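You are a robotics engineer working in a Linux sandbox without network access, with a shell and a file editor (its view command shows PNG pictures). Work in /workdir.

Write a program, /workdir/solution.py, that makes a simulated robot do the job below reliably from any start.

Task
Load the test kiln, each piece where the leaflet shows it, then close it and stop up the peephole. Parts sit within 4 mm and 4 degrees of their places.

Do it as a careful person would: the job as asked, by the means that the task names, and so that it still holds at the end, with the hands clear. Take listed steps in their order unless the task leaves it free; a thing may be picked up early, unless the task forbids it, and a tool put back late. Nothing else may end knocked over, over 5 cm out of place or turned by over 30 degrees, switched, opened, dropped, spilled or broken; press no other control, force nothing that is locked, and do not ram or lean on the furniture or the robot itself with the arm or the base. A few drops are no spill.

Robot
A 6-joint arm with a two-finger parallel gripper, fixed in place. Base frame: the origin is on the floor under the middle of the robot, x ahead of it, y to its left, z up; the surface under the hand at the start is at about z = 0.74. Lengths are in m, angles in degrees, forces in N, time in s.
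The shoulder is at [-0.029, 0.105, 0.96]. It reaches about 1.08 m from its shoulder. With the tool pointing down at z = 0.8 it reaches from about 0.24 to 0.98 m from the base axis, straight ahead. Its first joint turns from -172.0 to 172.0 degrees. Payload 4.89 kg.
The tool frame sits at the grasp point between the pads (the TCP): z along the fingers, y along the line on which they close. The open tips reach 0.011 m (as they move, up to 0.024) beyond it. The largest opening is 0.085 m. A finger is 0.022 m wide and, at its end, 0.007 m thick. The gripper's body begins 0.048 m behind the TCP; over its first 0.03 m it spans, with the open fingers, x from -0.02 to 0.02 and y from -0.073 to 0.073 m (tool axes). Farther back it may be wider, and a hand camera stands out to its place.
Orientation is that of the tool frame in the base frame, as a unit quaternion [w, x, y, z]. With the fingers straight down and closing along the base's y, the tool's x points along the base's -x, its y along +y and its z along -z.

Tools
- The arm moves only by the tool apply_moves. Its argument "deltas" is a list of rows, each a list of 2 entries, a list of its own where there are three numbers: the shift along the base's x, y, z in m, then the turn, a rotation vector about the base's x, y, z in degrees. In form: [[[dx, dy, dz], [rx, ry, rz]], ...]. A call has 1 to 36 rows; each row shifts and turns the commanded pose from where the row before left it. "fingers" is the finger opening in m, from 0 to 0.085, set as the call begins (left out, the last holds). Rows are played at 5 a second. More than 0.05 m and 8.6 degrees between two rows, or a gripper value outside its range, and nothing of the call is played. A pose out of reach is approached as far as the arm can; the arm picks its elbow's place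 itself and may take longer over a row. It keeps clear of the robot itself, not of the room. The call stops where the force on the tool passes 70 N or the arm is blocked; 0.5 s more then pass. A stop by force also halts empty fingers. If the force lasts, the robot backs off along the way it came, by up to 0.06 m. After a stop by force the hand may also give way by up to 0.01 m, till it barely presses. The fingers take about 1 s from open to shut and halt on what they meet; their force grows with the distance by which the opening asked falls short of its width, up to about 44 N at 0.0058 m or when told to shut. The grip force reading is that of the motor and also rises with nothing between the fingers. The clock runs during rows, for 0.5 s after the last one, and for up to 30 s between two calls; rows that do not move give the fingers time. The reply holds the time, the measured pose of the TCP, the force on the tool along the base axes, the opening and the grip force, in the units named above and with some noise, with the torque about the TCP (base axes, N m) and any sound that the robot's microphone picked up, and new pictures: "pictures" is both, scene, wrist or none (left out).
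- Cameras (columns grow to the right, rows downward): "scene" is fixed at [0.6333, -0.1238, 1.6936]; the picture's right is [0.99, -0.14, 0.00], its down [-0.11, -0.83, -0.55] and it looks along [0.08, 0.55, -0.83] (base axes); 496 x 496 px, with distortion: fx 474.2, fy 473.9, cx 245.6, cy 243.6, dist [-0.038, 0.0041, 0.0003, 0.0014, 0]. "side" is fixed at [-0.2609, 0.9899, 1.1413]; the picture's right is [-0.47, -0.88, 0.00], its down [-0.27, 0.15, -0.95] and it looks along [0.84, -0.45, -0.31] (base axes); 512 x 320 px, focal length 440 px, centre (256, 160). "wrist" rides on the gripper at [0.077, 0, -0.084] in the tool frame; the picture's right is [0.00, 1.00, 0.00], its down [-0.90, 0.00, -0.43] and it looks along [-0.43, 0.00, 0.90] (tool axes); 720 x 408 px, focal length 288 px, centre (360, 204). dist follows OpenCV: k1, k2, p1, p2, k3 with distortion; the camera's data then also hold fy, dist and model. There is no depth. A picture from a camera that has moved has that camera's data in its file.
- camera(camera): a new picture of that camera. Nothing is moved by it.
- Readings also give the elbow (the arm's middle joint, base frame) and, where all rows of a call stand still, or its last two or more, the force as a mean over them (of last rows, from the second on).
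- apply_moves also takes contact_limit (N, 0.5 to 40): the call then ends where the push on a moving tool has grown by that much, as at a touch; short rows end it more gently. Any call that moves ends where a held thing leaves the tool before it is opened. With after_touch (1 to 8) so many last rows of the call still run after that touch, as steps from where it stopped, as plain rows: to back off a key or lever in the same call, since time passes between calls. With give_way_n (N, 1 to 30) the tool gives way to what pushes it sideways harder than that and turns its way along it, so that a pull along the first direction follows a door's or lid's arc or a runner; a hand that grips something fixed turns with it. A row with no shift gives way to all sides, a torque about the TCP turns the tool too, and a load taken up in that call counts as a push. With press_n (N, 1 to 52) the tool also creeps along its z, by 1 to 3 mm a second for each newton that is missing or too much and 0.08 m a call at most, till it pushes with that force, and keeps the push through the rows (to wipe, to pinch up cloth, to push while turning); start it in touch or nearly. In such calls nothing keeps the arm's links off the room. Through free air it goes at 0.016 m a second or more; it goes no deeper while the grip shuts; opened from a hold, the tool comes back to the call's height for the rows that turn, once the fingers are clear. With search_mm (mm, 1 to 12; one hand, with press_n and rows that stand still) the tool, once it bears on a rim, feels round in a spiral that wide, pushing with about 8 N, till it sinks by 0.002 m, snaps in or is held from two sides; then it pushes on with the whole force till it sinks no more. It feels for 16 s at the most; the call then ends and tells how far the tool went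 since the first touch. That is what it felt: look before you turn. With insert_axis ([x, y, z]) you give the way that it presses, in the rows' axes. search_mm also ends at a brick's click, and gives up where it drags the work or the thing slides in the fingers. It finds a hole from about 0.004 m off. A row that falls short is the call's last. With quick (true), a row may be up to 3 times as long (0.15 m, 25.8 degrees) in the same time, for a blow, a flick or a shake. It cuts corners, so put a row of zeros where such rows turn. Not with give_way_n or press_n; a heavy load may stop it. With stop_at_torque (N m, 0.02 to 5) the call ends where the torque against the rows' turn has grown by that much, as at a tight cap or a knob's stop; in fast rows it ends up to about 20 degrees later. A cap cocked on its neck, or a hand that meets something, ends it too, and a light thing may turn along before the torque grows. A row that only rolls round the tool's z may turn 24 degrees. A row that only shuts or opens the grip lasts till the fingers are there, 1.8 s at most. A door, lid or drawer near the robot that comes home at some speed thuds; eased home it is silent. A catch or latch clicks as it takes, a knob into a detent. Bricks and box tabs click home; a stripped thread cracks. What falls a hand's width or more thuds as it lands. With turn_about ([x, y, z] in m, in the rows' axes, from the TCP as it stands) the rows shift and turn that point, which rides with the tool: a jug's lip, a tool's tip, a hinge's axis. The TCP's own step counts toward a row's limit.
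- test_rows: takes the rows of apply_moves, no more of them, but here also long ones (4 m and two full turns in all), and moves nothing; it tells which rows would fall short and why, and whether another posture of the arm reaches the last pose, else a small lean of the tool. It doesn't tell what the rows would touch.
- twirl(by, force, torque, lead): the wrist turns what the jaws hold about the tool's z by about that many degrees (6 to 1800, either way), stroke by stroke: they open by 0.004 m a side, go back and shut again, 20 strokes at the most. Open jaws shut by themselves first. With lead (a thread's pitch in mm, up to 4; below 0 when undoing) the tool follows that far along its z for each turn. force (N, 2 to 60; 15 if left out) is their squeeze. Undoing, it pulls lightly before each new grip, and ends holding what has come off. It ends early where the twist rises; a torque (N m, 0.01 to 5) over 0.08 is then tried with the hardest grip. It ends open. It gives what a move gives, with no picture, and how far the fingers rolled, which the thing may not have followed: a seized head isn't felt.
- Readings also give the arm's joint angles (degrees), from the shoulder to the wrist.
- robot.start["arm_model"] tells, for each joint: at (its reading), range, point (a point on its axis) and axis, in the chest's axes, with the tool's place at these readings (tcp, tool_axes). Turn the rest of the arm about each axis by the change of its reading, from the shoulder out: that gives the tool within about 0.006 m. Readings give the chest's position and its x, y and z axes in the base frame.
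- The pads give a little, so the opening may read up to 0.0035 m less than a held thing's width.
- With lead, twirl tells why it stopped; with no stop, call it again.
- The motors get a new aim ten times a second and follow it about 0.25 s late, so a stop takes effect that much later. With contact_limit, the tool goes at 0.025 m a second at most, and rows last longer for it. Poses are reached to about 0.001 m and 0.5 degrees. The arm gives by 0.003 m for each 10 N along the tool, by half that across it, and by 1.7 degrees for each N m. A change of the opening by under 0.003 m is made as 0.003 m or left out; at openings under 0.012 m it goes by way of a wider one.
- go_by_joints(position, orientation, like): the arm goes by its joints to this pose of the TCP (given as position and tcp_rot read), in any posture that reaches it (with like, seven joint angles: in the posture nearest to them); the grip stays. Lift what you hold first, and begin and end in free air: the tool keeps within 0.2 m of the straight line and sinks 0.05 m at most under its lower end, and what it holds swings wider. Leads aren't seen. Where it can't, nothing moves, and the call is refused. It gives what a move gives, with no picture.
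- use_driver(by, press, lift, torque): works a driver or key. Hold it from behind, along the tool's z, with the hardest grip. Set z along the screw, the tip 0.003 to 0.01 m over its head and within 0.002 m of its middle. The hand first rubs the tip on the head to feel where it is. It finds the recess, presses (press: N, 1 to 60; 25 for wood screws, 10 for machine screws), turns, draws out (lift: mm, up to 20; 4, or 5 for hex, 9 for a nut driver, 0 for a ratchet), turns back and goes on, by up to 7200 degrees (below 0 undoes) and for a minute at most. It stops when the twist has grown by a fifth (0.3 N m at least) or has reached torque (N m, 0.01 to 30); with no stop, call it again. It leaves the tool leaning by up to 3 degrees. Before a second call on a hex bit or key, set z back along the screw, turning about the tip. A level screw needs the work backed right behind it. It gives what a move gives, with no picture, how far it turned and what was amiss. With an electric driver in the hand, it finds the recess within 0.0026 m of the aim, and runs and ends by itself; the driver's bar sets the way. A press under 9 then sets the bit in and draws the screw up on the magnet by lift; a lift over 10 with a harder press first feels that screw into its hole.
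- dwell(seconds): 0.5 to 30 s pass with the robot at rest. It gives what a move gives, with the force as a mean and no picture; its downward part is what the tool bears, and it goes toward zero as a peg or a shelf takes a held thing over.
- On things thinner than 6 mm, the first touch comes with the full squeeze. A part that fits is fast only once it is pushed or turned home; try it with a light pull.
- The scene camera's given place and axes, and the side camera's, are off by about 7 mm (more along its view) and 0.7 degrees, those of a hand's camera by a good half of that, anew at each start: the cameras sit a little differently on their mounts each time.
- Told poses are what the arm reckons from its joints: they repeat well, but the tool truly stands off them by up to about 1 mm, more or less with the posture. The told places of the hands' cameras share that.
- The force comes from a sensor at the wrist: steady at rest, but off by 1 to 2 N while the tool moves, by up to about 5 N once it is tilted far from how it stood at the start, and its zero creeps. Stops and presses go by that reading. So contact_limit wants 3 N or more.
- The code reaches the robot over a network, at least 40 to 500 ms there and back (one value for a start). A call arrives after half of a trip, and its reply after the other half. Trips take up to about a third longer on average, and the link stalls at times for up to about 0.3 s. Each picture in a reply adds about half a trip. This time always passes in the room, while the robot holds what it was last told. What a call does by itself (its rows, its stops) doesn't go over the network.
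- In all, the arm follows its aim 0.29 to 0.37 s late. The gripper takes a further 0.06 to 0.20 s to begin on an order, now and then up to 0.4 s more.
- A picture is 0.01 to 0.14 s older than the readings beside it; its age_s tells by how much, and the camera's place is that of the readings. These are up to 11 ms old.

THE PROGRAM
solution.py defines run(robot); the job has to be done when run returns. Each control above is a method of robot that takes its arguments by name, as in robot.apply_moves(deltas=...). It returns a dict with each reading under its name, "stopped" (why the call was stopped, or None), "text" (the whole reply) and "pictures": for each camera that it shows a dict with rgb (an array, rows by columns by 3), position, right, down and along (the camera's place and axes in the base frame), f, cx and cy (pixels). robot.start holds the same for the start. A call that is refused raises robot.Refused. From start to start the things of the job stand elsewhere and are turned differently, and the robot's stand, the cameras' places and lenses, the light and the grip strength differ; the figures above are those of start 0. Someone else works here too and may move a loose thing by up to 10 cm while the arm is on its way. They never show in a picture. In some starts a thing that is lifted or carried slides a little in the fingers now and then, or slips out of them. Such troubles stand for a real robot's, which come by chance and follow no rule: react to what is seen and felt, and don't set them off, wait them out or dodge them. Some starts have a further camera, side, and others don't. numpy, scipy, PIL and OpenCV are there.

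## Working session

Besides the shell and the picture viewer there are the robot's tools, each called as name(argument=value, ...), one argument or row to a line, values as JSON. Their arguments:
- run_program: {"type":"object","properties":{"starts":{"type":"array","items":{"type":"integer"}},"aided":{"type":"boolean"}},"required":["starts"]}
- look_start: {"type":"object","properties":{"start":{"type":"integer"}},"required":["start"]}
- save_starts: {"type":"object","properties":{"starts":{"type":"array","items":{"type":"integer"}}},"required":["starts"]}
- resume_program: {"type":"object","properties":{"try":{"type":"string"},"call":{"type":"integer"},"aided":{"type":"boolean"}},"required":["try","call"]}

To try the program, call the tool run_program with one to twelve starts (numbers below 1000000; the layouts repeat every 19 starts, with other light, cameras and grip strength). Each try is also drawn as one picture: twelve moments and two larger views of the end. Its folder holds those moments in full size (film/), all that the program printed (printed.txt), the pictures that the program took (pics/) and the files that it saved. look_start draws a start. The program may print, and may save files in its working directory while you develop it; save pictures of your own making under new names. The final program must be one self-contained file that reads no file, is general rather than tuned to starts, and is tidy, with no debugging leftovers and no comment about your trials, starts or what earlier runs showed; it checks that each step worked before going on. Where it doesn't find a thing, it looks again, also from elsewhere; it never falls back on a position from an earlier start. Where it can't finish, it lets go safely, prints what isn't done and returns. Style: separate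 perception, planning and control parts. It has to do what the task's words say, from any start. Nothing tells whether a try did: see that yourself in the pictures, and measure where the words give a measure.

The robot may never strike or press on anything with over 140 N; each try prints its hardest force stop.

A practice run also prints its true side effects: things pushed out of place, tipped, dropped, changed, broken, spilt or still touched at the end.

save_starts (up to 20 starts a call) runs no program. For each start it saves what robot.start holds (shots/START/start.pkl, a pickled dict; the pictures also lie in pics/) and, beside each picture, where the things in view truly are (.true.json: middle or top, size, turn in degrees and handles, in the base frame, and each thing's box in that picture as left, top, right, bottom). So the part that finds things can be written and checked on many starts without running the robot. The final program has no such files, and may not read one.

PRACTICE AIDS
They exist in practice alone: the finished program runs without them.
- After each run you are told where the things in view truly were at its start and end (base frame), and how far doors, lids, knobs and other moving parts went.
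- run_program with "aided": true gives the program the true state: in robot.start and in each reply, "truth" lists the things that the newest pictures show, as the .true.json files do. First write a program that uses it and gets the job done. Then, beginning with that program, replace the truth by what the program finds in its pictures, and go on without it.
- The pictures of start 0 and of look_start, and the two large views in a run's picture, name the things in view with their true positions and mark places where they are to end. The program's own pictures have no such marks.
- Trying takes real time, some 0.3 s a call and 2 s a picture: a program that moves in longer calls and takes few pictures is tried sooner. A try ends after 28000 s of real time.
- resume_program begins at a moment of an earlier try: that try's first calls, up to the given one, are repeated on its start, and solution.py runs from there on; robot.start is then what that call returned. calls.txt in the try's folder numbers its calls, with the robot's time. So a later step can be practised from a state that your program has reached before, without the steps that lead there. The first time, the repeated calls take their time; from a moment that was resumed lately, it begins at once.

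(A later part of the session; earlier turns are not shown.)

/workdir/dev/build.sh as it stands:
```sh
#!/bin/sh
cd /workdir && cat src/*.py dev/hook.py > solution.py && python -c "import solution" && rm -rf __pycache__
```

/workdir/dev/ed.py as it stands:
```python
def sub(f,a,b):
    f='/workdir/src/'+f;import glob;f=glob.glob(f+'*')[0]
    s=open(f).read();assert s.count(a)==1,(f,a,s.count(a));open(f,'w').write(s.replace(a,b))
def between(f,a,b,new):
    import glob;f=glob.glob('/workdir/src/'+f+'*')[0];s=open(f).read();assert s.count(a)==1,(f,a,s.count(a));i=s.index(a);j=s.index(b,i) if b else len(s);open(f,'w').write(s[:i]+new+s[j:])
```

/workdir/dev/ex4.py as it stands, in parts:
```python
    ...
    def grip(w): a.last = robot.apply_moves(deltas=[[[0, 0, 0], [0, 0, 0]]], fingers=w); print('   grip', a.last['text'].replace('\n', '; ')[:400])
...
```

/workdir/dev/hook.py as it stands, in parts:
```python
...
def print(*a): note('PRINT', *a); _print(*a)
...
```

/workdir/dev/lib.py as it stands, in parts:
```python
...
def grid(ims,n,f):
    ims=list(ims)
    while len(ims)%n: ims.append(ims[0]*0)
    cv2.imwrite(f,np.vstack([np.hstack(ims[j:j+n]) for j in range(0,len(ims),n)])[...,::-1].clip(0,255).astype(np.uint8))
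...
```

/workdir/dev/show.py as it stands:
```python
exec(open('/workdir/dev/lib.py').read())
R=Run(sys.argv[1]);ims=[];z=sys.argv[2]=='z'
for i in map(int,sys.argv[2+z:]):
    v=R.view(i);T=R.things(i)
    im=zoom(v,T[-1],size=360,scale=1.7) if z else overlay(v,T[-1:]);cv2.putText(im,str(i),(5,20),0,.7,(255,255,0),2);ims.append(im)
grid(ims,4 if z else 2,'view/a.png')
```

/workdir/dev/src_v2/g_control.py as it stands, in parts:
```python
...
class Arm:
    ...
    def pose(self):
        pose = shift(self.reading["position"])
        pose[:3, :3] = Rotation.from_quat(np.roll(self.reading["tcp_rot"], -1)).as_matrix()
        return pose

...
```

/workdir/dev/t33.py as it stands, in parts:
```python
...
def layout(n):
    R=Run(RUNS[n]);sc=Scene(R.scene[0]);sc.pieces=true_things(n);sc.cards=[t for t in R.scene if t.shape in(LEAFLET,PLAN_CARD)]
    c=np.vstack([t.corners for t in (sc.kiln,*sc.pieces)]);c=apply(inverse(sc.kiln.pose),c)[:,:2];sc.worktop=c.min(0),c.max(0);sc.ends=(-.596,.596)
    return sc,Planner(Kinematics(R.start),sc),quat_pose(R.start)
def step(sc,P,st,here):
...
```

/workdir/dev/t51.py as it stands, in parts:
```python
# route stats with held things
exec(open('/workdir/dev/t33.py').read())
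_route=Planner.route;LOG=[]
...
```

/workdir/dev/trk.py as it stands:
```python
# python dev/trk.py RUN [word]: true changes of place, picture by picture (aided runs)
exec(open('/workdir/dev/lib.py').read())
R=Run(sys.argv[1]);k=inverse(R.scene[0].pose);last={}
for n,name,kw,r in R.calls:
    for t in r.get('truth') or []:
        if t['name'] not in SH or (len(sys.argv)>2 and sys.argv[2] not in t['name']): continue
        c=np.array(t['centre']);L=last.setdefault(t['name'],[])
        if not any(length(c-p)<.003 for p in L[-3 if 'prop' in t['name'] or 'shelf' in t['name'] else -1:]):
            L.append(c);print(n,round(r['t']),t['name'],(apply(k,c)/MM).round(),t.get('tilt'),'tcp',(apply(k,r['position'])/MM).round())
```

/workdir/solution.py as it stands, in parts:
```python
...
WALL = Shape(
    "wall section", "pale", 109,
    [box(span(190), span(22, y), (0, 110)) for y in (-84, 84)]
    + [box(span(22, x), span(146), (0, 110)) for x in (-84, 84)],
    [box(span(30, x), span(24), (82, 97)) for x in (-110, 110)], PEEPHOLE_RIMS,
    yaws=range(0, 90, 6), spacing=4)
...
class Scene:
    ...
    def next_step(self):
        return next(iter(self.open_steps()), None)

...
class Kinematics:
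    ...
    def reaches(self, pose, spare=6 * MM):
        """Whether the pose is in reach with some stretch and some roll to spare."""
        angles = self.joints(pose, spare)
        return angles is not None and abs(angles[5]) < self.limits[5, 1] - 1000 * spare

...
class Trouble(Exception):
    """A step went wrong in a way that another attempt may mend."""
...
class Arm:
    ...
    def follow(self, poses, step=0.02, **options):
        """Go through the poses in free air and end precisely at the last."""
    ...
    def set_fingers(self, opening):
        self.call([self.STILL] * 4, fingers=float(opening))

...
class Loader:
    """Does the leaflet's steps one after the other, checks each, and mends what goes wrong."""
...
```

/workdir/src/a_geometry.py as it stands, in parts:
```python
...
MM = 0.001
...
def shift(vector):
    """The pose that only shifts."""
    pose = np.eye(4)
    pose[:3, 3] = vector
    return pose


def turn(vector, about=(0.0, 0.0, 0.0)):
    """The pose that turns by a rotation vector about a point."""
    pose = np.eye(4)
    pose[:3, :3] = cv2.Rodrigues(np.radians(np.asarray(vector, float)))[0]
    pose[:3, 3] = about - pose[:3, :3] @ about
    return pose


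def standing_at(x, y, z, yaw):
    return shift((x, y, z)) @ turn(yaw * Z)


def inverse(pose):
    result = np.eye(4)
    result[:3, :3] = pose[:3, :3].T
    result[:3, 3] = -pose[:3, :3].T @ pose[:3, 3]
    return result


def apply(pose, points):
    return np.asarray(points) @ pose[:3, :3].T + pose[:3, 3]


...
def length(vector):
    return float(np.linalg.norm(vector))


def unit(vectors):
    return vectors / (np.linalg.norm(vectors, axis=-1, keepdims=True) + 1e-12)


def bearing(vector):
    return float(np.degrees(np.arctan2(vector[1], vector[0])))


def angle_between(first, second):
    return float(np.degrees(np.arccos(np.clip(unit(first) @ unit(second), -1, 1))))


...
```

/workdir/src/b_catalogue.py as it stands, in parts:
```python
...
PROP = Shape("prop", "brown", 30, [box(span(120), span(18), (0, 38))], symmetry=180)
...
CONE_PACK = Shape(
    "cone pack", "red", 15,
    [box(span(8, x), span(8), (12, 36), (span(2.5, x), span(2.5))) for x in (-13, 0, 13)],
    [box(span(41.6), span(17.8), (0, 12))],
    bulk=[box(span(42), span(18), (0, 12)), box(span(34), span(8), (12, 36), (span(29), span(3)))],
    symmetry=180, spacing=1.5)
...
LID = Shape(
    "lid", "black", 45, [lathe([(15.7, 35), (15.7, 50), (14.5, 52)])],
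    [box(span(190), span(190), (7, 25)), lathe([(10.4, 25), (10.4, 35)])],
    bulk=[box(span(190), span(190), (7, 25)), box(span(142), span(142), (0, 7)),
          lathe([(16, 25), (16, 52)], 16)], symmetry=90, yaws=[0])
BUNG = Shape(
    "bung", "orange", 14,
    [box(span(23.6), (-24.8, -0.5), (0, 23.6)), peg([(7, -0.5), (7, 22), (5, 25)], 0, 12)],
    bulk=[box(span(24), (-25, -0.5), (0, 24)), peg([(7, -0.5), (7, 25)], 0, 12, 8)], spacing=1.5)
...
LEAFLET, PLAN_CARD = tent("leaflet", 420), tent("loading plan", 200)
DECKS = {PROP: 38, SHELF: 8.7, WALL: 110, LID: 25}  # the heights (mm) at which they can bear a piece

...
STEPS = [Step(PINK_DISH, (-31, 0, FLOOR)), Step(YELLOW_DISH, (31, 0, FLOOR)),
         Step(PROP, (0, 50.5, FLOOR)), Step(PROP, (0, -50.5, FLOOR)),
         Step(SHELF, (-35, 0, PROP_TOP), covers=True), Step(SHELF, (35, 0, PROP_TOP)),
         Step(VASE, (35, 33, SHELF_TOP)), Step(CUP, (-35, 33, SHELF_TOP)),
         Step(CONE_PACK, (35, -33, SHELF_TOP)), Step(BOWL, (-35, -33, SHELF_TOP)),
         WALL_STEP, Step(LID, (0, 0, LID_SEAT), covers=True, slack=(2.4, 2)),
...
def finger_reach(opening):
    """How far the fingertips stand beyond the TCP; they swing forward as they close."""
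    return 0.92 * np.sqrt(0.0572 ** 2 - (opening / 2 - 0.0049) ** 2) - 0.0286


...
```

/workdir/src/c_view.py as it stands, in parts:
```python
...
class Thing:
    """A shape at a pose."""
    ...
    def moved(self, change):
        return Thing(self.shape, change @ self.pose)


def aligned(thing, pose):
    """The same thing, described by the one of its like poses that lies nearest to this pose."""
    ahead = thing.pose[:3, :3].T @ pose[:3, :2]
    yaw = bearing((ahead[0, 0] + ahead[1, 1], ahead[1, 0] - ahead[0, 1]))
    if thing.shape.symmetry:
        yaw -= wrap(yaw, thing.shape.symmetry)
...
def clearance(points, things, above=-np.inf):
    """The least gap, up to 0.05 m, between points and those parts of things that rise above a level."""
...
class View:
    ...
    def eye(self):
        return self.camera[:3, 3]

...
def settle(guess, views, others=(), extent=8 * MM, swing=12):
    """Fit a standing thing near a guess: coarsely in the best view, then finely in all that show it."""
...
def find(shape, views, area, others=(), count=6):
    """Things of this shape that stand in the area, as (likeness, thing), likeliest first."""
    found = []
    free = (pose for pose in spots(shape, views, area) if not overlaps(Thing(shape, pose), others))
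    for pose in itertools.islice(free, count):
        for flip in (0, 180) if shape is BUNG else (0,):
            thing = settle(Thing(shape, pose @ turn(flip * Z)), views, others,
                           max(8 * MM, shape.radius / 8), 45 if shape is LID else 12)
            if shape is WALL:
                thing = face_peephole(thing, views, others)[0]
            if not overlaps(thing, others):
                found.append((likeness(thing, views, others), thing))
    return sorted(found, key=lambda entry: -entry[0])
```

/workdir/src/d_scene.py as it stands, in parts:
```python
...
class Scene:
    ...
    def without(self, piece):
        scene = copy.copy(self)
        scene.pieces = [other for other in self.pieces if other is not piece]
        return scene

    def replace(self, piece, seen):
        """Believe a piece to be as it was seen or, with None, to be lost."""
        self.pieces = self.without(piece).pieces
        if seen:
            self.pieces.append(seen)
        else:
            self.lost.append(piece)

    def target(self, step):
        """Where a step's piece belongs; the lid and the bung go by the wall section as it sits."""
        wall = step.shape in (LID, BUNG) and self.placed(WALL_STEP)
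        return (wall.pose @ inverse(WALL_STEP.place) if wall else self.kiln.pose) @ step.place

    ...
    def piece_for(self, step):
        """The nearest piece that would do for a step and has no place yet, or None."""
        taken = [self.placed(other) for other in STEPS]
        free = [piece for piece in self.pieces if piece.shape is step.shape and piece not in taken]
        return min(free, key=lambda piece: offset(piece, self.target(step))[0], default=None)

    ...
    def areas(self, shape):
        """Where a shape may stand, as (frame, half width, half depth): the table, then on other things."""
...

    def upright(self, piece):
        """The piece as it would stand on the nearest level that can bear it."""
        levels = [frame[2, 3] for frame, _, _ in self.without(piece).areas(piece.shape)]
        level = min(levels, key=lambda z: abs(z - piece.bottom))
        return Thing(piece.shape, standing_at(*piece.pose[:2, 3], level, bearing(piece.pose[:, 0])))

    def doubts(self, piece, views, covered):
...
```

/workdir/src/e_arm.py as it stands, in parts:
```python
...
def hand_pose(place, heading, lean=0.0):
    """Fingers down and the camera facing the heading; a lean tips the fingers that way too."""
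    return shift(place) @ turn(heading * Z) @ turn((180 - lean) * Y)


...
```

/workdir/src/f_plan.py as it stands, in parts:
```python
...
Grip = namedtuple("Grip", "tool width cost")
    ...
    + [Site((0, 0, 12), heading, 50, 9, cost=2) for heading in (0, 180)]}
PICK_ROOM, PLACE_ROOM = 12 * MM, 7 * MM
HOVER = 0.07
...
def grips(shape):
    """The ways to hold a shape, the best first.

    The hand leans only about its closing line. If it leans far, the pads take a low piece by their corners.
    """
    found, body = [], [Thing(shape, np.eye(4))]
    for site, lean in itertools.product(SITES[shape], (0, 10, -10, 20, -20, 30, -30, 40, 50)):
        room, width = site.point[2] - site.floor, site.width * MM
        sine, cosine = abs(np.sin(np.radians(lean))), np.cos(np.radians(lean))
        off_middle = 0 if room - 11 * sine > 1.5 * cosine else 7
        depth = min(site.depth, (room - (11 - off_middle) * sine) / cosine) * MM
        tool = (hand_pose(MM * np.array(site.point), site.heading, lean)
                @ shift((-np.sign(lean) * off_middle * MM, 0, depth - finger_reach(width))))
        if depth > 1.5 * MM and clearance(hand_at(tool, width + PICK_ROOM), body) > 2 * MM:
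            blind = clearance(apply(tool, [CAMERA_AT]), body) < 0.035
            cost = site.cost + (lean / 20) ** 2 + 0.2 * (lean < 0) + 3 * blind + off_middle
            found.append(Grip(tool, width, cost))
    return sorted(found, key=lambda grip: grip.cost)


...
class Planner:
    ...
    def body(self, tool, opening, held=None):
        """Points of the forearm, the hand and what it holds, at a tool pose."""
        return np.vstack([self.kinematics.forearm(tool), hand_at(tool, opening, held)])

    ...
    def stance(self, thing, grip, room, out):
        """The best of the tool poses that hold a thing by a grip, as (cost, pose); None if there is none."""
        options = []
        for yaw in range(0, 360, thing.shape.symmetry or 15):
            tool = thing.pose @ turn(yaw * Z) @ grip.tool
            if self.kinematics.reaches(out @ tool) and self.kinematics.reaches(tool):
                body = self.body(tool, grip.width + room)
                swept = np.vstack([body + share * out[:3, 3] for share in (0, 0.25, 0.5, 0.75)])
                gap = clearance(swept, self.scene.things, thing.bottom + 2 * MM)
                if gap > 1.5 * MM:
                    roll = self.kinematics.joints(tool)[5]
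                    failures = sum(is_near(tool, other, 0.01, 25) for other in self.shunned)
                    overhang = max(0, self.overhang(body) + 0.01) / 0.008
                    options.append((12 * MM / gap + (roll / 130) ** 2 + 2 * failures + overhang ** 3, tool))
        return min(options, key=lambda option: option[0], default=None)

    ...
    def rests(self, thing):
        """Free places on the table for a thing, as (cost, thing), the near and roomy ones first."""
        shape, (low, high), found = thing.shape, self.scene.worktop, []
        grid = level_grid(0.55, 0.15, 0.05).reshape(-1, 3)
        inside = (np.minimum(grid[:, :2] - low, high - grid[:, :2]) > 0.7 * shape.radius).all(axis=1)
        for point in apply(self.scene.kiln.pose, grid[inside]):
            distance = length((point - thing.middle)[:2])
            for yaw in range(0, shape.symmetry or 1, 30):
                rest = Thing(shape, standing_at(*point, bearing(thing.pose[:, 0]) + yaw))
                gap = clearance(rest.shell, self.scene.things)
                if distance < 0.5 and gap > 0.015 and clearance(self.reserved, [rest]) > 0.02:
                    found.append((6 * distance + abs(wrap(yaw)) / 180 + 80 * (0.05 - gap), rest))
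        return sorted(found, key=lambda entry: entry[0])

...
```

```bash
cd /workdir && cp -r src dev/src_v2 && cat > /tmp/e1.py <<'E'
exec(open('/workdir/dev/ed.py').read())
sub('b','''DECKS = {''','''ON_SIDE, ON_END = turn(90 * X), turn(90 * Y)
FALLS = {PROP: [ON_SIDE], CONE_PACK: [ON_SIDE, inverse(ON_SIDE)]}  # how they come to lie if they topple
DECKS = {''')
sub('c','''        return Thing(self.shape, change @ self.pose)
''','''        return Thing(self.shape, change @ self.pose)

    def resting(self, level):
        """The thing as it would rest on a level, on the side that it has most nearly down."""
        up = max(np.vstack([self.pose[:3, :3].T, -self.pose[:3, :3].T]), key=lambda axis: axis[2])
        square = self.moved(turn(angle_between(up, Z) * unit(np.cross(up, Z)), self.middle))
        return square.moved(shift((level - square.bottom) * Z))
''')
sub('c','''    """Things of this shape that stand in the area, as (likeness, thing), likeliest first."""
    found = []
''','''    """Things of this shape that stand or lie in the area, as (likeness, thing), likeliest first."""
    found, flips = [], [turn(180 * Z)] if shape is BUNG else []
''')
sub('c','''        for flip in (0, 180) if shape is BUNG else (0,):
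            thing = settle(Thing(shape, pose @ turn(flip * Z)), views, others,
                           max(8 * MM, shape.radius / 8), 45 if shape is LID else 12)
''','''        pivot = shift(min(shape.level, shape.height / 2) * Z)
        for posture in [np.eye(4), *flips, *FALLS.get(shape, ())]:
            guess = Thing(shape, pose @ pivot @ posture @ inverse(pivot)).resting(pose[2, 3])
            thing = settle(guess, views, others, max(8 * MM, shape.radius / 8), 45 if shape is LID else 12)
''')
sub('d','''        """The piece as it would stand on the nearest level that can bear it."""
        levels = [frame[2, 3] for frame, _, _ in self.without(piece).areas(piece.shape)]
        level = min(levels, key=lambda z: abs(z - piece.bottom))
        return Thing(piece.shape, standing_at(*piece.pose[:2, 3], level, bearing(piece.pose[:, 0])))
''','''        """The piece as it would rest on the nearest level that can bear it."""
        levels = [frame[2, 3] for frame, _, _ in self.without(piece).areas(piece.shape)]
        return piece.resting(min(levels, key=lambda z: abs(z - piece.bottom)))
''')
s=open('/workdir/src/d_scene.py').read().replace('upright(','squared(');open('/workdir/src/d_scene.py','w').write(s)
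sub('f','''PICK_ROOM, PLACE_ROOM''','''# Slanted grips that serve before and after a quarter turn about the closing line: the width, and
# the pose of the fingertips. A prop on its side is righted by way of standing on its end.
RIGHTING = {
    PROP: [(38, shift(MM * np.array([x, 1.5, 19])) @ inverse(ON_SIDE) @ hand_pose((0, 0, 0), 180 * (x > 0), lean))
           for x in (-35, 35, -48, 48) for lean in (45, 35, 55)],
    CONE_PACK: [(42, hand_pose(MM * np.array([0, 1.5, 10.5]), *slant)) for slant in ((-90, 55), (90, -35))]}
PICK_ROOM, PLACE_ROOM''')
sub('f','''    return sorted(found, key=lambda grip: grip.cost)
''','''    found += [Grip(tips @ shift(-finger_reach(width * MM) * Z), width * MM, 20) for width, tips in RIGHTING.get(shape, ())]
    return sorted(found, key=lambda grip: grip.cost)
''')
sub('f','''                if gap > 1.5 * MM:
''','''                if gap > 1.5 * MM and body[:, 2].min() > self.scene.level - 2 * MM:
''')
sub('f','''        for point in apply(self.scene.kiln.pose, grid[inside]):
            distance = length((point - thing.middle)[:2])
            for yaw in range(0, shape.symmetry or 1, 30):
                rest = Thing(shape, standing_at(*point, bearing(thing.pose[:, 0]) + yaw))
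''','''        upend = shape is PROP and abs(thing.pose[2, 1]) > 0.7
        for point in apply(self.scene.kiln.pose, grid[inside]):
            distance = length((point - thing.middle)[:2])
            for yaw in range(0, 360 if upend else shape.symmetry or 1, 30):
                rest = Thing(shape, standing_at(*point, bearing(thing.pose[:, 0]) + yaw))
                rest = Thing(shape, rest.pose @ ON_END).resting(point[2]) if upend else rest
''')
E
python /tmp/e1.py; cat > dev/t53.py <<'E'
# offline: fallen pieces at random places
exec(open('/workdir/dev/t33.py').read())
rng=np.random.default_rng(int(sys.argv[1]))
for trial in range(int(sys.argv[2])):
    n=int(rng.integers(19));sc,P,here=layout(n);shape=(PROP,CONE_PACK)[trial%3==2]
    k=[i for i,s in enumerate(STEPS) if s.shape is shape][int(rng.integers(2)) if shape is PROP else 0]
    for st in STEPS[:k]: sc.replace(sc.piece_for(st),Thing(st.shape,sc.target(st)))
    p=sc.piece_for(STEPS[k])
    while True:
        at=p.middle+rng.uniform(0,.8)*(sc.kiln.middle-p.middle)+rng.normal(0,.025,3)
        q=Thing(shape,standing_at(*at,bearing(p.pose[:,0])+rng.normal(0,40))@FALLS[shape][int(rng.integers(len(FALLS[shape])))]).resting(sc.level)
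        if clearance(q.shell,sc.without(p).things)>.003 and apply(inverse(sc.kiln.pose),q.middle)[1]>-.2: break
    sc.replace(p,q);t0=time.time();o,_=step(sc,P,STEPS[k],here)
    print(n,shape.name,(apply(inverse(sc.kiln.pose),q.middle)/MM).round(),round(time.time()-t0),o,flush=True)
E
export OMP_NUM_THREADS=1 OPENBLAS_NUM_THREADS=1; (timeout 500 python dev/t53.py 1 9 > /tmp/a.txt 2>&1 &  timeout 500 python dev/t53.py 2 9 > /tmp/b.txt 2>&1; wait); cat /tmp/a.txt /tmp/b.txt | cut -c1-200 | head -30
```

```text
8 prop [-384.  -81.    9.] 7  c29.8 g20.0(6s) c3.1 g1.2(1s)
1 prop [-373. -103.    9.] 5  c30.3 g20.0(3s) c3.1 g1.2(1s)
0 cone pack [ 253. -132.    9.] 0  c21.5 g20.0(0s)
8 prop [-413. -181.    9.] 1 
15 prop [-405.   -3.    9.] 7  c30.1 g20.0(6s) NOROUTE
17 cone pack [ 353. -150.    9.] 0  c21.0 g20.0(0s)
17 prop [-438. -191.    9.] 8  c29.4 g20.0(7s) c3.0 g1.2(1s)
18 prop [-424.  -74.    9.] 5  c706.0 g20.0(4s) c3.1 g1.2(1s)
15 cone pack [ 206. -117.    9.] 0  c20.6 g20.0(0s)
15 prop [-325. -190.    9.] 5  c29.6 g20.0(4s) c3.1 g1.2(1s)
17 prop [-391. -158.    9.] 7  c27.7 g20.0(6s) c2.4 g0.2(1s)
5 cone pack [125. -64.   9.] 2  NONE
9 prop [-343. -150.    9.] 5  c29.6 g20.0(4s) c3.1 g1.2(0s)
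18 prop [-167.  -65.    9.] 6  c30.0 g20.0(5s) c1.7 g0.0 o-8(1s)
5 cone pack [ 196. -147.    9.] 0  c22.1 g20.0(0s)
8 prop [-375.  -66.    9.] 7  c30.8 g20.0(7s) c2.9 g1.0(1s)
15 prop [-463.   -6.    9.] 6  c29.6 g20.0(6s) c3.1 g1.2(1s)
6 cone pack [144.  59.   9.] 0  NONE
```

```bash
cd /workdir && cat > dev/sabotage.py <<'E'

# ---- dev only: topple the first prop, the second prop and the cone pack once, to practise the recovery
_put = Loader.put
_done = set()
def _toppling_put(self, target, engagement=0.0):
    shape, step = self.hold.thing.shape, self.scene.next_step()
    if shape in FALLS and step.shape is shape and step not in _done:
        _done.add(step)
        thing = self.hold.thing.moved(self.arm.pose)
        way = unit((self.scene.kiln.middle - thing.middle) * (1, 1, 0)) * 0.02
        poses = [shift(way) @ turn(s * (40 if shape is PROP else 60) * thing.pose[:3, 0], thing.middle) @ self.arm.aim for s in (1, -1)]
        poses.sort(key=lambda p: -(p[:3, 2] @ self.scene.kiln.pose[:3, 1]))
        for pose in poses:
            if self.kinematics.reaches(pose) and clearance(self.planner.body(pose, 0.06), self.scene.things) > 0.005 and self.planner.body(pose, 0.06)[:, 2].min() > self.scene.level + 0.01:
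                self.arm.follow([pose]); self.arm.set_fingers(0.07); self.arm.follow([shift(0.06 * Z) @ pose]); self.arm.set_fingers(0.0)
                raise Trouble("toppled for practice")
    if shape is WALL: raise SystemError('enough')
    _put(self, target, engagement)
Loader.put = _toppling_put
E
sh dev/build.sh && cat dev/sabotage.py >> solution.py
```

```text
(no output)
```

run_program(
  starts=[221,222,223],
  aided=true,
)

```text
start 221: the program ran to its end; ended at 422 s after 173 calls; force stops 0; side effects: none; picture: runs/032_start221/film.png
truly, at the start (base frame, m): kiln prop middle [0.122, 0.667, 0.759], turned 129.0 degrees; kiln shelf middle [0.31, 0.575, 0.744], turned -47.0 degrees; kiln prop middle [0.234, 0.712, 0.759], turned -94.0 degrees; kiln shelf middle [0.401, 0.457, 0.744], turned -150.0 degrees; pink unfired dish middle [0.555, 0.302, 0.751], turned 148.0 degrees; yellow unfired dish middle [0.834, 0.021, 0.751], turned 27.0 degrees; blue unfired cup middle [0.59, 0.227, 0.759], turned 54.0 degrees; green unfired vase middle [0.46, 0.541, 0.761], turned -173.0 degrees; purple unfired bowl middle [0.815, 0.452, 0.754], turned -156.0 degrees; witness cone pack middle [0.907, 0.078, 0.758], turned -90.0 degrees; kiln wall section middle [0.431, 0.753, 0.795], turned -45.0 degrees; kiln lid middle [0.861, 0.241, 0.766], turned -36.0 degrees; peephole bung middle [0.718, 0.117, 0.752], turned -176.0 degrees
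truly, at the end (base frame, m): kiln prop middle [0.57, 0.424, 0.792], turned 141.0 degrees; kiln shelf middle [0.31, 0.575, 0.744], turned -47.0 degrees; kiln prop middle [0.644, 0.488, 0.802], turned 135.0 degrees; kiln shelf middle [0.401, 0.457, 0.744], turned -150.0 degrees; pink unfired dish middle [0.597, 0.485, 0.794], turned 112.0 degrees; yellow unfired dish middle [0.634, 0.432, 0.794], turned -19.0 degrees; blue unfired cup middle [0.59, 0.227, 0.759], turned 54.0 degrees; green unfired vase middle [0.46, 0.541, 0.761], turned -173.0 degrees; purple unfired bowl middle [0.815, 0.452, 0.754], turned -156.0 degrees; witness cone pack middle [0.907, 0.078, 0.758], turned -90.0 degrees; kiln wall section middle [0.431, 0.753, 0.795], turned -45.0 degrees; kiln lid middle [0.861, 0.241, 0.766], turned -36.0 degrees; peephole bung middle [0.718, 0.117, 0.752], turned -176.0 degrees; test kiln leaflet middle [0.822, 0.673, 0.873], turned -47.0 degrees
prop: a move was stopped in row 5: the held thing left the tool
prop: toppled for practice
prop: toppled for practice
prop: a move was stopped in row 6: the held thing left the tool
prop: the piece does not go home
prop: there is no place to put it down
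prop: there is no place to put it down
prop: there is no place to put it down
prop: there is no place to put it down
prop: there is no place to put it down
Given up (too many attempts). Not in place: prop, shelf, shelf, green vase, blue cup, cone pack, purple bowl, wall section, lid, bung.

start 222: the program ran to its end; ended at 713 s after 293 calls; force stops 0; side effects: kiln wall is still touched; picture: runs/032_start222/film.png
truly, at the start (base frame, m): kiln prop middle [0.262, 0.613, 0.759], turned -44.0 degrees; kiln shelf middle [0.379, 0.572, 0.744], turned -42.0 degrees; kiln prop middle [0.274, 0.723, 0.759], turned 118.0 degrees; kiln shelf middle [0.435, 0.504, 0.744], turned -37.0 degrees; pink unfired dish middle [0.599, 0.286, 0.751], turned -35.0 degrees; yellow unfired dish middle [0.689, 0.26, 0.751], turned 28.0 degrees; blue unfired cup middle [0.549, 0.339, 0.759], turned 169.0 degrees; green unfired vase middle [0.794, 0.512, 0.761], turned -16.0 degrees; purple unfired bowl middle [0.748, 0.337, 0.754], turned 37.0 degrees; witness cone pack middle [0.747, 0.188, 0.758], turned -121.0 degrees; kiln wall section middle [0.479, 0.761, 0.795], turned -49.0 degrees; kiln lid middle [0.931, 0.283, 0.766], turned 143.0 degrees; peephole bung middle [0.841, 0.159, 0.752], turned -104.0 degrees
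truly, at the end (base frame, m): kiln prop middle [0.679, 0.524, 0.802], turned 135.0 degrees; kiln shelf middle [0.669, 0.463, 0.825], turned -45.0 degrees; kiln prop middle [0.608, 0.453, 0.802], turned -45.0 degrees; kiln shelf middle [0.619, 0.513, 0.825], turned -45.0 degrees; pink unfired dish middle [0.621, 0.51, 0.794], turned 10.0 degrees; yellow unfired dish middle [0.665, 0.467, 0.794], turned -77.0 degrees; blue unfired cup middle [0.642, 0.537, 0.849], turned 101.0 degrees; green unfired vase middle [0.691, 0.487, 0.851], turned -15.0 degrees; purple unfired bowl middle [0.596, 0.489, 0.844], turned 28.0 degrees; witness cone pack middle [0.645, 0.44, 0.848], turned 135.0 degrees; kiln wall section middle [0.479, 0.761, 0.862], turned -49.0 degrees; kiln lid middle [0.931, 0.283, 0.766], turned 143.0 degrees; peephole bung middle [0.841, 0.159, 0.752], turned -104.0 degrees; test kiln leaflet middle [0.827, 0.746, 0.873], turned -43.0 degrees
yellow dish: the fingers did not shut on the piece
prop: toppled for practice
prop: toppled for practice
cone pack: toppled for practice
    self.carry(move, step.engagement if final else 0.0)
    ~~~~~~~~~~^^^^^^^^^^^^^^^^^^^^^^^^^^^^^^^^^^^^^^^^^
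  File "solution.py", line 1778, in carry
    self.put(move.target, engagement)
    ~~~~~~~~^^^^^^^^^^^^^^^^^^^^^^^^^
  File "solution.py", line 1969, in _toppling_put
    if shape is WALL: raise SystemError('enough')
                      ^^^^^^^^^^^^^^^^^^^^^^^^^^^
SystemError: enough

start 223: the program ran to its end; ended at 856 s after 322 calls; force stops 0; side effects: kiln wall is still touched; picture: runs/032_start223/film.png
truly, at the start (base frame, m): kiln prop middle [0.213, 0.639, 0.759], turned -47.0 degrees; kiln shelf middle [0.27, 0.544, 0.744], turned -42.0 degrees; kiln prop middle [0.078, 0.72, 0.759], turned 33.0 degrees; kiln shelf middle [0.392, 0.556, 0.744], turned -40.0 degrees; pink unfired dish middle [0.496, 0.259, 0.751], turned 152.0 degrees; yellow unfired dish middle [0.745, 0.054, 0.751], turned -155.0 degrees; blue unfired cup middle [0.875, 0.022, 0.759], turned -141.0 degrees; green unfired vase middle [0.751, 0.386, 0.761], turned -108.0 degrees; purple unfired bowl middle [0.642, 0.274, 0.754], turned 27.0 degrees; witness cone pack middle [0.689, 0.544, 0.758], turned 118.0 degrees; kiln wall section middle [0.333, 0.822, 0.795], turned -21.0 degrees; kiln lid middle [0.821, 0.245, 0.766], turned -46.0 degrees; peephole bung middle [0.653, 0.143, 0.752], turned 127.0 degrees
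truly, at the end (base frame, m): kiln prop middle [0.572, 0.49, 0.802], turned 135.0 degrees; kiln shelf middle [0.562, 0.428, 0.825], turned -45.0 degrees; kiln prop middle [0.502, 0.417, 0.802], turned -45.0 degrees; kiln shelf middle [0.513, 0.478, 0.825], turned -45.0 degrees; pink unfired dish middle [0.515, 0.474, 0.794], turned 126.0 degrees; yellow unfired dish middle [0.559, 0.432, 0.794], turned 162.0 degrees; blue unfired cup middle [0.536, 0.501, 0.849], turned -105.0 degrees; green unfired vase middle [0.585, 0.451, 0.851], turned -45.0 degrees; purple unfired bowl middle [0.49, 0.455, 0.844], turned 42.0 degrees; witness cone pack middle [0.539, 0.405, 0.848], turned 135.0 degrees; kiln wall section middle [0.332, 0.821, 0.864], turned -21.0 degrees; kiln lid middle [0.821, 0.245, 0.766], turned -46.0 degrees; peephole bung middle [0.653, 0.143, 0.752], turned 127.0 degrees; raku jar middle [0.452, 1.061, 0.784], turned -45.0 degrees
pink dish: the fingers did not shut on the piece
prop: toppled for practice
prop: the prop is not where it was
prop: toppled for practice
    self.carry(move, step.engagement if final else 0.0)
    ~~~~~~~~~~^^^^^^^^^^^^^^^^^^^^^^^^^^^^^^^^^^^^^^^^^
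  File "solution.py", line 1778, in carry
    self.put(move.target, engagement)
    ~~~~~~~~^^^^^^^^^^^^^^^^^^^^^^^^^
  File "solution.py", line 1969, in _toppling_put
    if shape is WALL: raise SystemError('enough')
                      ^^^^^^^^^^^^^^^^^^^^^^^^^^^
SystemError: enough
```

```bash
cd /workdir; sed -n '/toppled/,$p' runs/032_start221/notes.txt | grep -v "doubt?" | cut -c1-140 | head -60; python dev/trk.py 032_start221 prop | head -40
```

```text
84 p26 PRINT prop: toppled for practice
88 p28 found prop 0.9 [-0.425 -0.076  0.019] 0
92 p30 move prop 2.2 0.0 [ 64.  45.  82. 127.  90. -21.] 
95 p31 sight prop 0.91 [0.0004 0.0157]
99 p31 grip 17.9 23.7 [-0.9, 0.8, -0.5] [ 0.5 -0.4  0.2]
100 p32 hold prop 0.65 0.93 [-0.7  0.2  0.7] [-0.  -0.2  0.1] 
103 p33 hold prop 0.39 0.92 [ 0.1 -0.   4.3] [ 0.   0.1 -0.2] SLID
106 p33 touch 0.0 [-1.2, 0.8, 0.3] 17.9 [0.5 0.1 0. ]
110 p34 sight prop 0.86 [0.001  0.0235]
110 p34 placed prop [1. 0.]
110 p34 move prop 1.7 0.0 [ 73.  39.  94. 133.  90. -56.] 
112 p35 sight prop 0.92 [0.0003 0.0994]
116 p35 grip 17.9 23.7 [-0.9, 0.0, 2.4] [-0.   0.5  0.7]
117 p36 hold prop 0.55 0.9 [0.  0.3 1. ] [-0.  -0.1  0.1] 
122 p36 PRINT prop: toppled for practice
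126 p38 found prop 0.9 [-0.474 -0.167  0.009] 90
130 p40 move prop 23.6 20 [ 50.  41. 120. 178.  48. -66.] 
132 p41 sight prop 0.89 [0.0009 0.0346]
136 p41 grip 38.0 22.6 [-3.4, 0.2, -2.5] [0.4 0.1 0.2]
137 p42 hold prop 0.35 0.91 [-1.4  0.1  0.5] [ 0.1 -0.4 -0.1] 
138 p42 !! stopped in row 6: the held thing left the tool; the commanded pose is now the measured one None
138 p42 PRINT prop: a move was stopped in row 6: the held thing left the tool
142 p44 found prop 0.79 [-0.465 -0.173  0.009] 90
146 p46 move prop 23.6 20 [ 49.  41. 122. 179.  47. -66.] 
148 p47 sight prop 0.89 [0.0011 0.0433]
152 p47 grip 38.0 22.5 [-3.3, 0.6, -2.4] [-0.1 -0.3  0.2]
153 p48 hold prop 0.24 0.93 [-1.4  0.1  0.2] [-0.  -0.2 -0. ] 
157 p49 hold prop 0.65 0.94 [6.  0.1 6.3] [-0.   8.4  0. ] SLID
159 p49 touch 26.9 [-4.1, -1.9, -5.7] 38.0 [-0.8  0.1 26.9]
161 p50 hold prop 0.89 0.89
163 p50 touch 27.7 [-3.6, -2.3, -5.5] 38.0 [ 0.1  0.  27.7]
165 p51 hold prop 0.91 0.91
167 p51 touch 25.9 [-3.8, -2.5, -5.1] 38.0 [-0.7 -0.5 25.9]
169 p51 PRINT prop: the piece does not go home
169 p51 PRINT prop: there is no place to put it down
169 p51 PRINT prop: there is no place to put it down
169 p51 PRINT prop: there is no place to put it down
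169 p51 PRINT prop: there is no place to put it down
169 p51 PRINT prop: there is no place to put it down
169 p51 PRINT Given up (too many attempts). Not in place: prop, shelf, shelf, green vase, blue cup, cone pack, purple bowl, wall section, li
173 p51 cpu 58 sim 421.8 pictures 52
1 3 kiln prop [-495. -192.   18.] 0 tcp [  9.  -4. 309.]
1 3 kiln prop [-448.  -81.   18.] 0 tcp [  9.  -4. 309.]
80 198 kiln prop [-449.  -82.   89.] 0 tcp [-449.  -81.  110.]
81 200 kiln prop [-430.  -78.   88.] 40 tcp [-440.  -87.  105.]
82 202 kiln prop [-495. -192.   18.] 0 tcp [-440.  -87.  105.]
82 202 kiln prop [-425.  -77.   18.] 0 tcp [-440.  -87.  105.]
101 245 kiln prop [-425.  -75.  149.] 0 tcp [-425.  -76.  170.]
102 250 kiln prop [  0.  51. 127.] 0 tcp [  0.  50. 153.]
103 251 kiln prop [-495. -192.   18.] 0 tcp [  0.  50. 153.]
104 253 kiln prop [  0.  51. 131.] 0 tcp [  0.  51. 157.]
105 257 kiln prop [ 0. 51. 65.] 0 tcp [ 1. 51. 92.]
106 259 kiln prop [ 0. 51. 61.] 0 tcp [ 1. 51. 87.]
107 261 kiln prop [-495. -192.   18.] 0 tcp [-0. 50. 87.]
118 286 kiln prop [-495. -193.   88.] 0 tcp [-496. -193.  110.]
119 288 kiln prop [-476. -184.   88.] 40 tcp [-478. -198.  105.]
119 288 kiln prop [ 0. 51. 61.] 0 tcp [-478. -198.  105.]
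120 291 kiln prop [-475. -167.    8.] 90 tcp [-478. -198.  105.]
138 334 kiln prop [-466. -172.    8.] 90 tcp [-413. -181.   96.]
154 371 kiln prop [-466. -173.   78.] 90 tcp [-404. -187.   95.]
154 371 kiln prop [ 0. 51. 61.] 0 tcp [-404. -187.   95.]
155 380 kiln prop [ -89. -150.  178.] 29 tcp [-102.  -86.  186.]
156 384 kiln prop [  0. -47. 130.] 1 tcp [ 64. -68. 131.]
158 387 kiln prop [  2. -55. 131.] 1 tcp [ 67. -67. 132.]
158 387 kiln prop [ 0. 51. 61.] 0 tcp [ 67. -67. 132.]
159 390 kiln prop [  2. -55.  88.] 1 tcp [ 68. -67.  89.]
171 415 kiln prop [ -1. -54.  74.] 17 tcp [ 68. -66.  90.]
172 420 kiln prop [ -7. -47.  51.] 90 tcp [ 67. -67. 183.]
172 420 kiln prop [ 0. 51. 61.] 0 tcp [ 67. -67. 183.]
```

```bash
cd /workdir && for s in 222 223; do echo == $s; sed -n '/toppled/,/placed purple/p' runs/032_start$s/notes.txt | grep -v "doubt?" | grep -E "prop|cone|touch" | cut -c1-120 | head -48; done; grep -B4 "did not shut" runs/032_start22[23]/notes.txt | cut -c1-150
```

```text
== 222
87 p25 PRINT prop: toppled for practice
91 p27 found prop 0.85 [-0.339 -0.169  0.019] 0
95 p29 move prop 2.4 0.0 [ 58.  37.  98. 135.  90. -76.] 
97 p30 sight prop 0.92 [0.0006 0.0893]
102 p31 hold prop 0.62 0.9 [-0.2  0.3 -0.2] [-0.   0.1  0. ] 
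105 p32 hold prop 0.83 0.83
108 p32 touch -0.8 [0.8, 0.2, 0.0] 18.0 [ 0.1  0.6 -0.8]
112 p33 sight prop 0.85 [0.0009 0.223 ]
112 p33 placed prop [0.9 0.2]
112 p33 move prop 2.0 0.0 [ 63.  48.  76. 124.  90. -55.] 
114 p34 sight prop 0.92 [0.0006 0.2597]
119 p35 hold prop 0.6 0.91 [-0.5  0.3  0.2] [ 0.  -0.4 -0. ] 
126 p35 PRINT prop: toppled for practice
130 p37 found prop 0.89 [-0.409 -0.093  0.019] 0
134 p39 move prop 2.1 0.0 [ 62.  48.  77. 125.  90. -57.] 
136 p40 sight prop 0.91 [0.0005 0.035 ]
141 p41 hold prop 0.53 0.91 [-0.5  0.3  0.3] [ 0.  -0.5  0.3] 
144 p42 hold prop 0.38 0.93 [ 0.2 -0.1  4.6] [ 0.1 -0.1 -0.4] SLID
147 p42 touch -0.7 [0.5, 0.4, 0.5] 18.0 [-0.2  0.1 -0.7]
151 p43 sight prop 0.81 [0.0011 0.2335]
151 p43 placed prop [1.1 0.2]
168 p48 touch -0.4 [0.1, 0.4, 0.0] 52.0 [ 0.2  0.3 -0.4]
185 p52 touch 1.1 [0.4, 0.4, 0.4] 52.0 [0.4 0.3 1.1]
202 p56 touch -0.1 [0.9, 0.7, 0.4] 40.5 [-0.1  0.1 -0.1]
219 p60 touch 0.8 [0.4, 0.2, 0.3] 38.8 [0.4 0.5 0.8]
223 p61 move cone pack 1.9 1.0 [  4.  45.  85. 130.  90.  36.] 
225 p62 sight cone pack 0.76 [0.0003 0.0314]
230 p63 hold cone pack 0.59 0.7 [ 0.   0.2 -0.4] [ 0.  -1.4  0.3] 
235 p63 PRINT cone pack: toppled for practice
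239 p65 found cone pack 0.76 [ 0.254 -0.134  0.009] 90
243 p67 move cone pack 21.8 20 [  15.   46.  102.  173.  115. -138.] 
245 p68 sight cone pack 0.87 [0.0008 0.0199]
250 p69 hold cone pack 0.61 0.91 [ 2.3  0.3 -1.8] [-0.3  4.8 -0.3] 
253 p70 hold cone pack 0.77 0.77
256 p70 touch 1.4 [-1.3, 0.5, 1.1] 42.0 [0.4 0.2 1.4]
260 p71 sight cone pack 0.75 [0.0007 0.5567]
260 p71 placed cone pack [0.7 0.6]
273 p74 touch 0.0 [1.0, 0.2, 0.8] 45.6 [ 0.3 -0.4  0. ]
== 223
85 p25 PRINT prop: toppled for practice
90 p27 found prop 0.76 [-0.333 -0.114  0.009] 90
94 p29 move prop 35.8 20 [  41.   39.  109.  135.   47. -109.] relay
96 p30 sight prop 0.46 [0.0019 0.9505]
97 p30 PRINT prop: the prop is not where it was
101 p32 found prop 0.77 [-0.333 -0.114  0.009] 90
105 p34 move prop 37.5 20 [  41.   39.  109.  134.   47. -109.] relay
107 p35 sight prop 0.56 [0.0158 2.455 ]
108 p35 move prop 30.4 20 [ 46.  36. 110. 142.  55. -98.] relay
110 p36 sight prop 0.54 [0.0057 2.7471]
111 p36 move prop 31.2 20 [  46.   37.  109.  139.   56. -101.] relay
113 p37 sight prop 0.52 [0.0092 1.396 ]
114 p37 move prop 35.0 20 [  41.   39.  110.  136.   46. -107.] relay
116 p38 sight prop 0.55 [0.0143 1.0862]
117 p38 move prop 30.4 20 [ 46.  36. 110. 142.  55. -98.] relay
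119 p39 sight prop 0.57 [0.0049 0.5565]
124 p40 hold prop 0.22 0.38 [ 0.9  0.5 -1.5] [-0.2  1.1  0.3] 
127 p40 move prop 30.9 20 [ 46.  36. 110. 141.  55. -99.] relay
129 p41 sight prop 0.54 [1.000e-03 1.647e+00]
134 p42 hold prop 0.23 0.35 [ 1.9  0.7 -2.6] [-0.2  1.1  0.3] 
138 p43 hold prop 0.06 0.96 [ 1.6 -0.3 -2.6] [-0.5  5.6 -0.7] SLID
141 p43 touch -4.5 [-0.6, -0.7, 1.6] 38.0 [-4.5 -0.5 -0.2]
145 p44 sight prop 0.88 [0.0009 0.1267]
145 p44 move prop 2.5 0.2 [47. 63. 60. 50. 37. 14.] 
147 p45 sight prop 0.93 [0.0009 0.11  ]
152 p46 hold prop 0.67 0.82 [0.5 0.1 0.1] [-0.1 -0.1  0.2] 
155 p47 hold prop 0.83 0.83
158 p47 touch 0.3 [0.1, 0.2, 1.1] 18.0 [-0.5 -0.1  0.3]
162 p48 sight prop 0.82 [0.0016 0.1963]
162 p48 placed prop [1.6 0.2]
162 p48 move prop 1.7 0.0 [ 78.  45.  83. 128.  90.  45.] 
164 p49 sight prop 0.91 [0.001  0.0696]
169 p50 hold prop 0.85 0.89 [-0.1  0.   0.3] [-0.1 -0.5 -0. ] 
174 p50 PRINT prop: toppled for practice
178 p52 found prop 0.93 [-0.496 -0.13   0.019] 0
182 p54 move prop 1.7 0.0 [ 76.  44.  85. 129.  90.  42.] 
184 p55 sight prop 0.91 [0.0001 0.0527]
189 p56 hold prop 0.72 0.89 [-0.2  0.   1.1] [-0.1 -0.4  0.1] 
192 p57 hold prop 0.92 0.92
195 p57 touch 0.3 [0.1, 0.4, 2.1] 18.0 [0.3 0.2 0.3]
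199 p58 sight prop 0.85 [0.0008 0.0893]
199 p58 placed prop [0.8 0.1]
216 p63 touch -0.5 [0.6, 0.8, 1.6] 52.0 [ 0.1  0.6 -0.5]
233 p67 touch 0.3 [-0.2, -0.4, 2.0] 52.0 [0.6 0.  0.3]
250 p71 touch 0.9 [-0.2, -0.4, 1.8] 40.4 [-0.4  0.1  0.9]
267 p75 touch 0.1 [0.7, 0.0, 2.5] 39.2 [0.2 0.4 0.1]
271 p76 move cone pack 2.5 1.4 [31. 67. 39. 96. 89.  4.] 
273 p77 sight cone pack 0.79 [3.000e-04 3.774e-01]
runs/032_start222/notes.txt-39 p14 placed pink dish [1. 0.]
runs/032_start222/notes.txt-39 p14 move yellow dish 1.0 0.0 [ 11.  42.  92. 133.  90.  -6.] 
runs/032_start222/notes.txt-41 p15 sight yellow dish 0.9 [0.0006 0.0001]
runs/032_start222/notes.txt-45 p15 grip 36.4 0.0 [0.1, 0.0, 0.0] [0.3 0.2 0.1]
runs/032_start222/notes.txt:48 p15 PRINT yellow dish: the fingers did not shut on the piece
--
runs/032_start223/notes.txt-22 p10 survey [0.5372 0.4529 0.7395] -44.99 11 13 2
runs/032_start223/notes.txt-22 p10 move pink dish 0.6 0.0 [ 15.  26. 123. 148.  90. -19.] 
runs/032_start223/notes.txt-24 p11 sight pink dish 0.9 [0.0003 0.0001]
runs/032_start223/notes.txt-28 p11 grip 36.4 0.1 [-0.9, 0.1, 0.5] [ 0.3  0.3 -0.1]
runs/032_start223/notes.txt:31 p11 PRINT pink dish: the fingers did not shut on the piece
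```

```bash
cd /workdir && python dev/show.py 032_start223 30 35 41 42 43 44 2>&1 | tail -3
```

```text
(no output)
```

View /workdir/view/a.png

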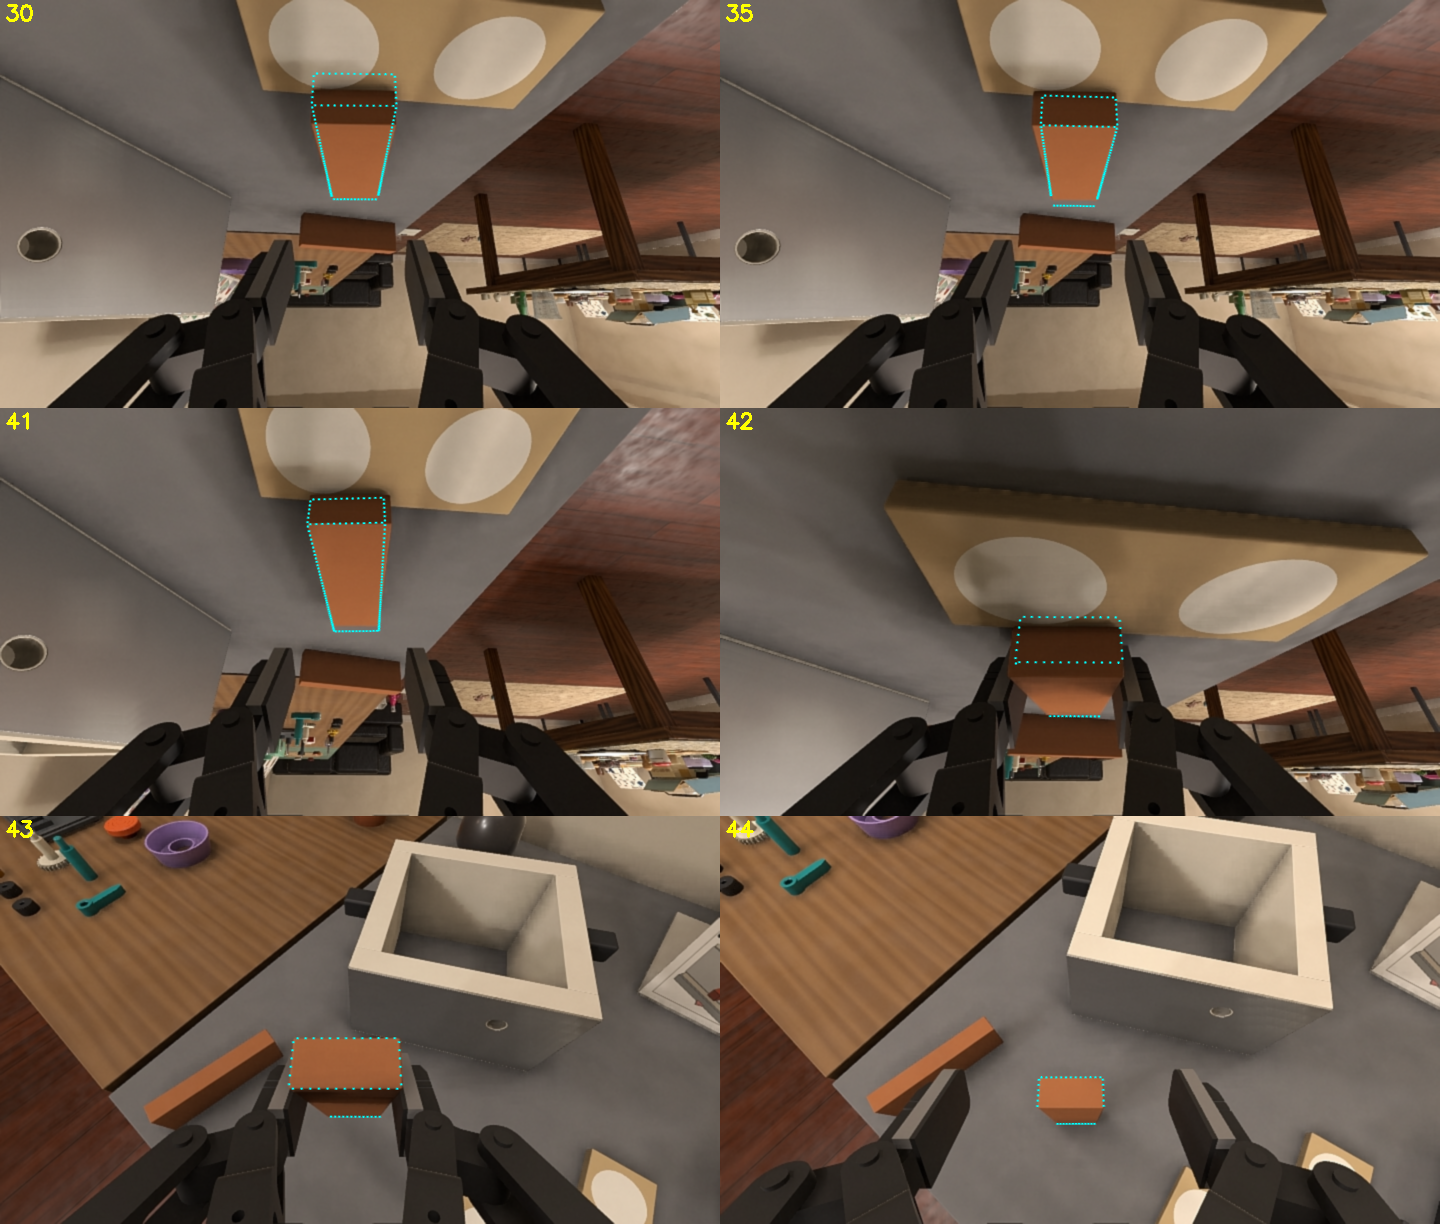

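```bash
cd /workdir && cat > /tmp/e1.py <<'E'
exec(open('/workdir/dev/ed.py').read())
sub('f','''            if self.kinematics.reaches(out @ tool) and self.kinematics.reaches(tool):
''','''            from_above = abs(tool[2, 1]) < 0.5 and tool[2, 2] < -0.45
            if from_above and self.kinematics.reaches(out @ tool) and self.kinematics.reaches(tool):
''')
s=open('/workdir/dev/t53.py').read()
s=s.replace("    sc.replace(p,q);","    if shape is PROP and not k%2: o=[t for t in sc.pieces if t.shape is PROP and t is not p][0];sc.replace(o,Thing(PROP,sc.target(STEPS[3])))\n    sc.replace(p,q);before=copy.copy(sc);")
s+="    if 'NO' in o or 'LOOP' in o: pickle.dump((n,k,[(t.shape.name,t.pose) for t in before.pieces]),open(f'/tmp/fall{sys.argv[1]}_{trial}.pkl','wb'))\n"
s=s.replace("round(time.time()-t0),o,","trial,round(time.time()-t0),o,")
open('/workdir/dev/t53.py','w').write(s)
E
python /tmp/e1.py; rm -f /tmp/fall*; export OMP_NUM_THREADS=1 OPENBLAS_NUM_THREADS=1; (timeout 550 python dev/t53.py 1 36 > /tmp/a.txt 2>&1 &  timeout 550 python dev/t53.py 2 36 > /tmp/b.txt 2>&1; wait); cat /tmp/a.txt /tmp/b.txt | wc -l; cat /tmp/a.txt /tmp/b.txt | grep -E "NO|LOOP|\[[a-z]|c[0-9]{3}| o[0-9]" | cut -c1-170 | head -40; ls /tmp/fall*
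```

```text
72
18 prop [-424.  -74.    9.] 7 3  c707.4 g20.0(2s) c4.5 g2.5(1s)
13 prop [-154.   -9.    9.] 12 25  [shelf]c5.6 g0.0(14s) NONE
17 cone pack [258. -56.   9.] 20 0  NONE
5 cone pack [ 177. -142.    9.] 26 0  NONE
12 cone pack [134.  20.   9.] 29 0  NONE
13 cone pack [144. -86.   9.] 32 0  NONE
8 prop [-384.  -42.    9.] 33 7  c31.7 g20.0(7s) NOROUTE
5 cone pack [125. -64.   9.] 2 1  NONE
6 cone pack [144.  59.   9.] 8 0  NONE
15 cone pack [ 282. -138.    9.] 14 0  NONE
6 cone pack [122. -14.   9.] 17 0  NONE
1 cone pack [347. -86.   9.] 20 0  NONE
16 prop [-217.   -6.    9.] 25 13  NONE
3 prop [-144.    5.    9.] 27 2  NONE
8 prop [-143.   -6.    9.] 30 2  NONE
16 cone pack [138.  -7.   9.] 35 0  NONE
/tmp/fall1_12.pkl
/tmp/fall1_20.pkl
/tmp/fall1_26.pkl
/tmp/fall1_29.pkl
/tmp/fall1_32.pkl
/tmp/fall1_33.pkl
/tmp/fall2_14.pkl
/tmp/fall2_17.pkl
/tmp/fall2_2.pkl
/tmp/fall2_20.pkl
/tmp/fall2_25.pkl
/tmp/fall2_27.pkl
/tmp/fall2_30.pkl
/tmp/fall2_35.pkl
/tmp/fall2_8.pkl
```

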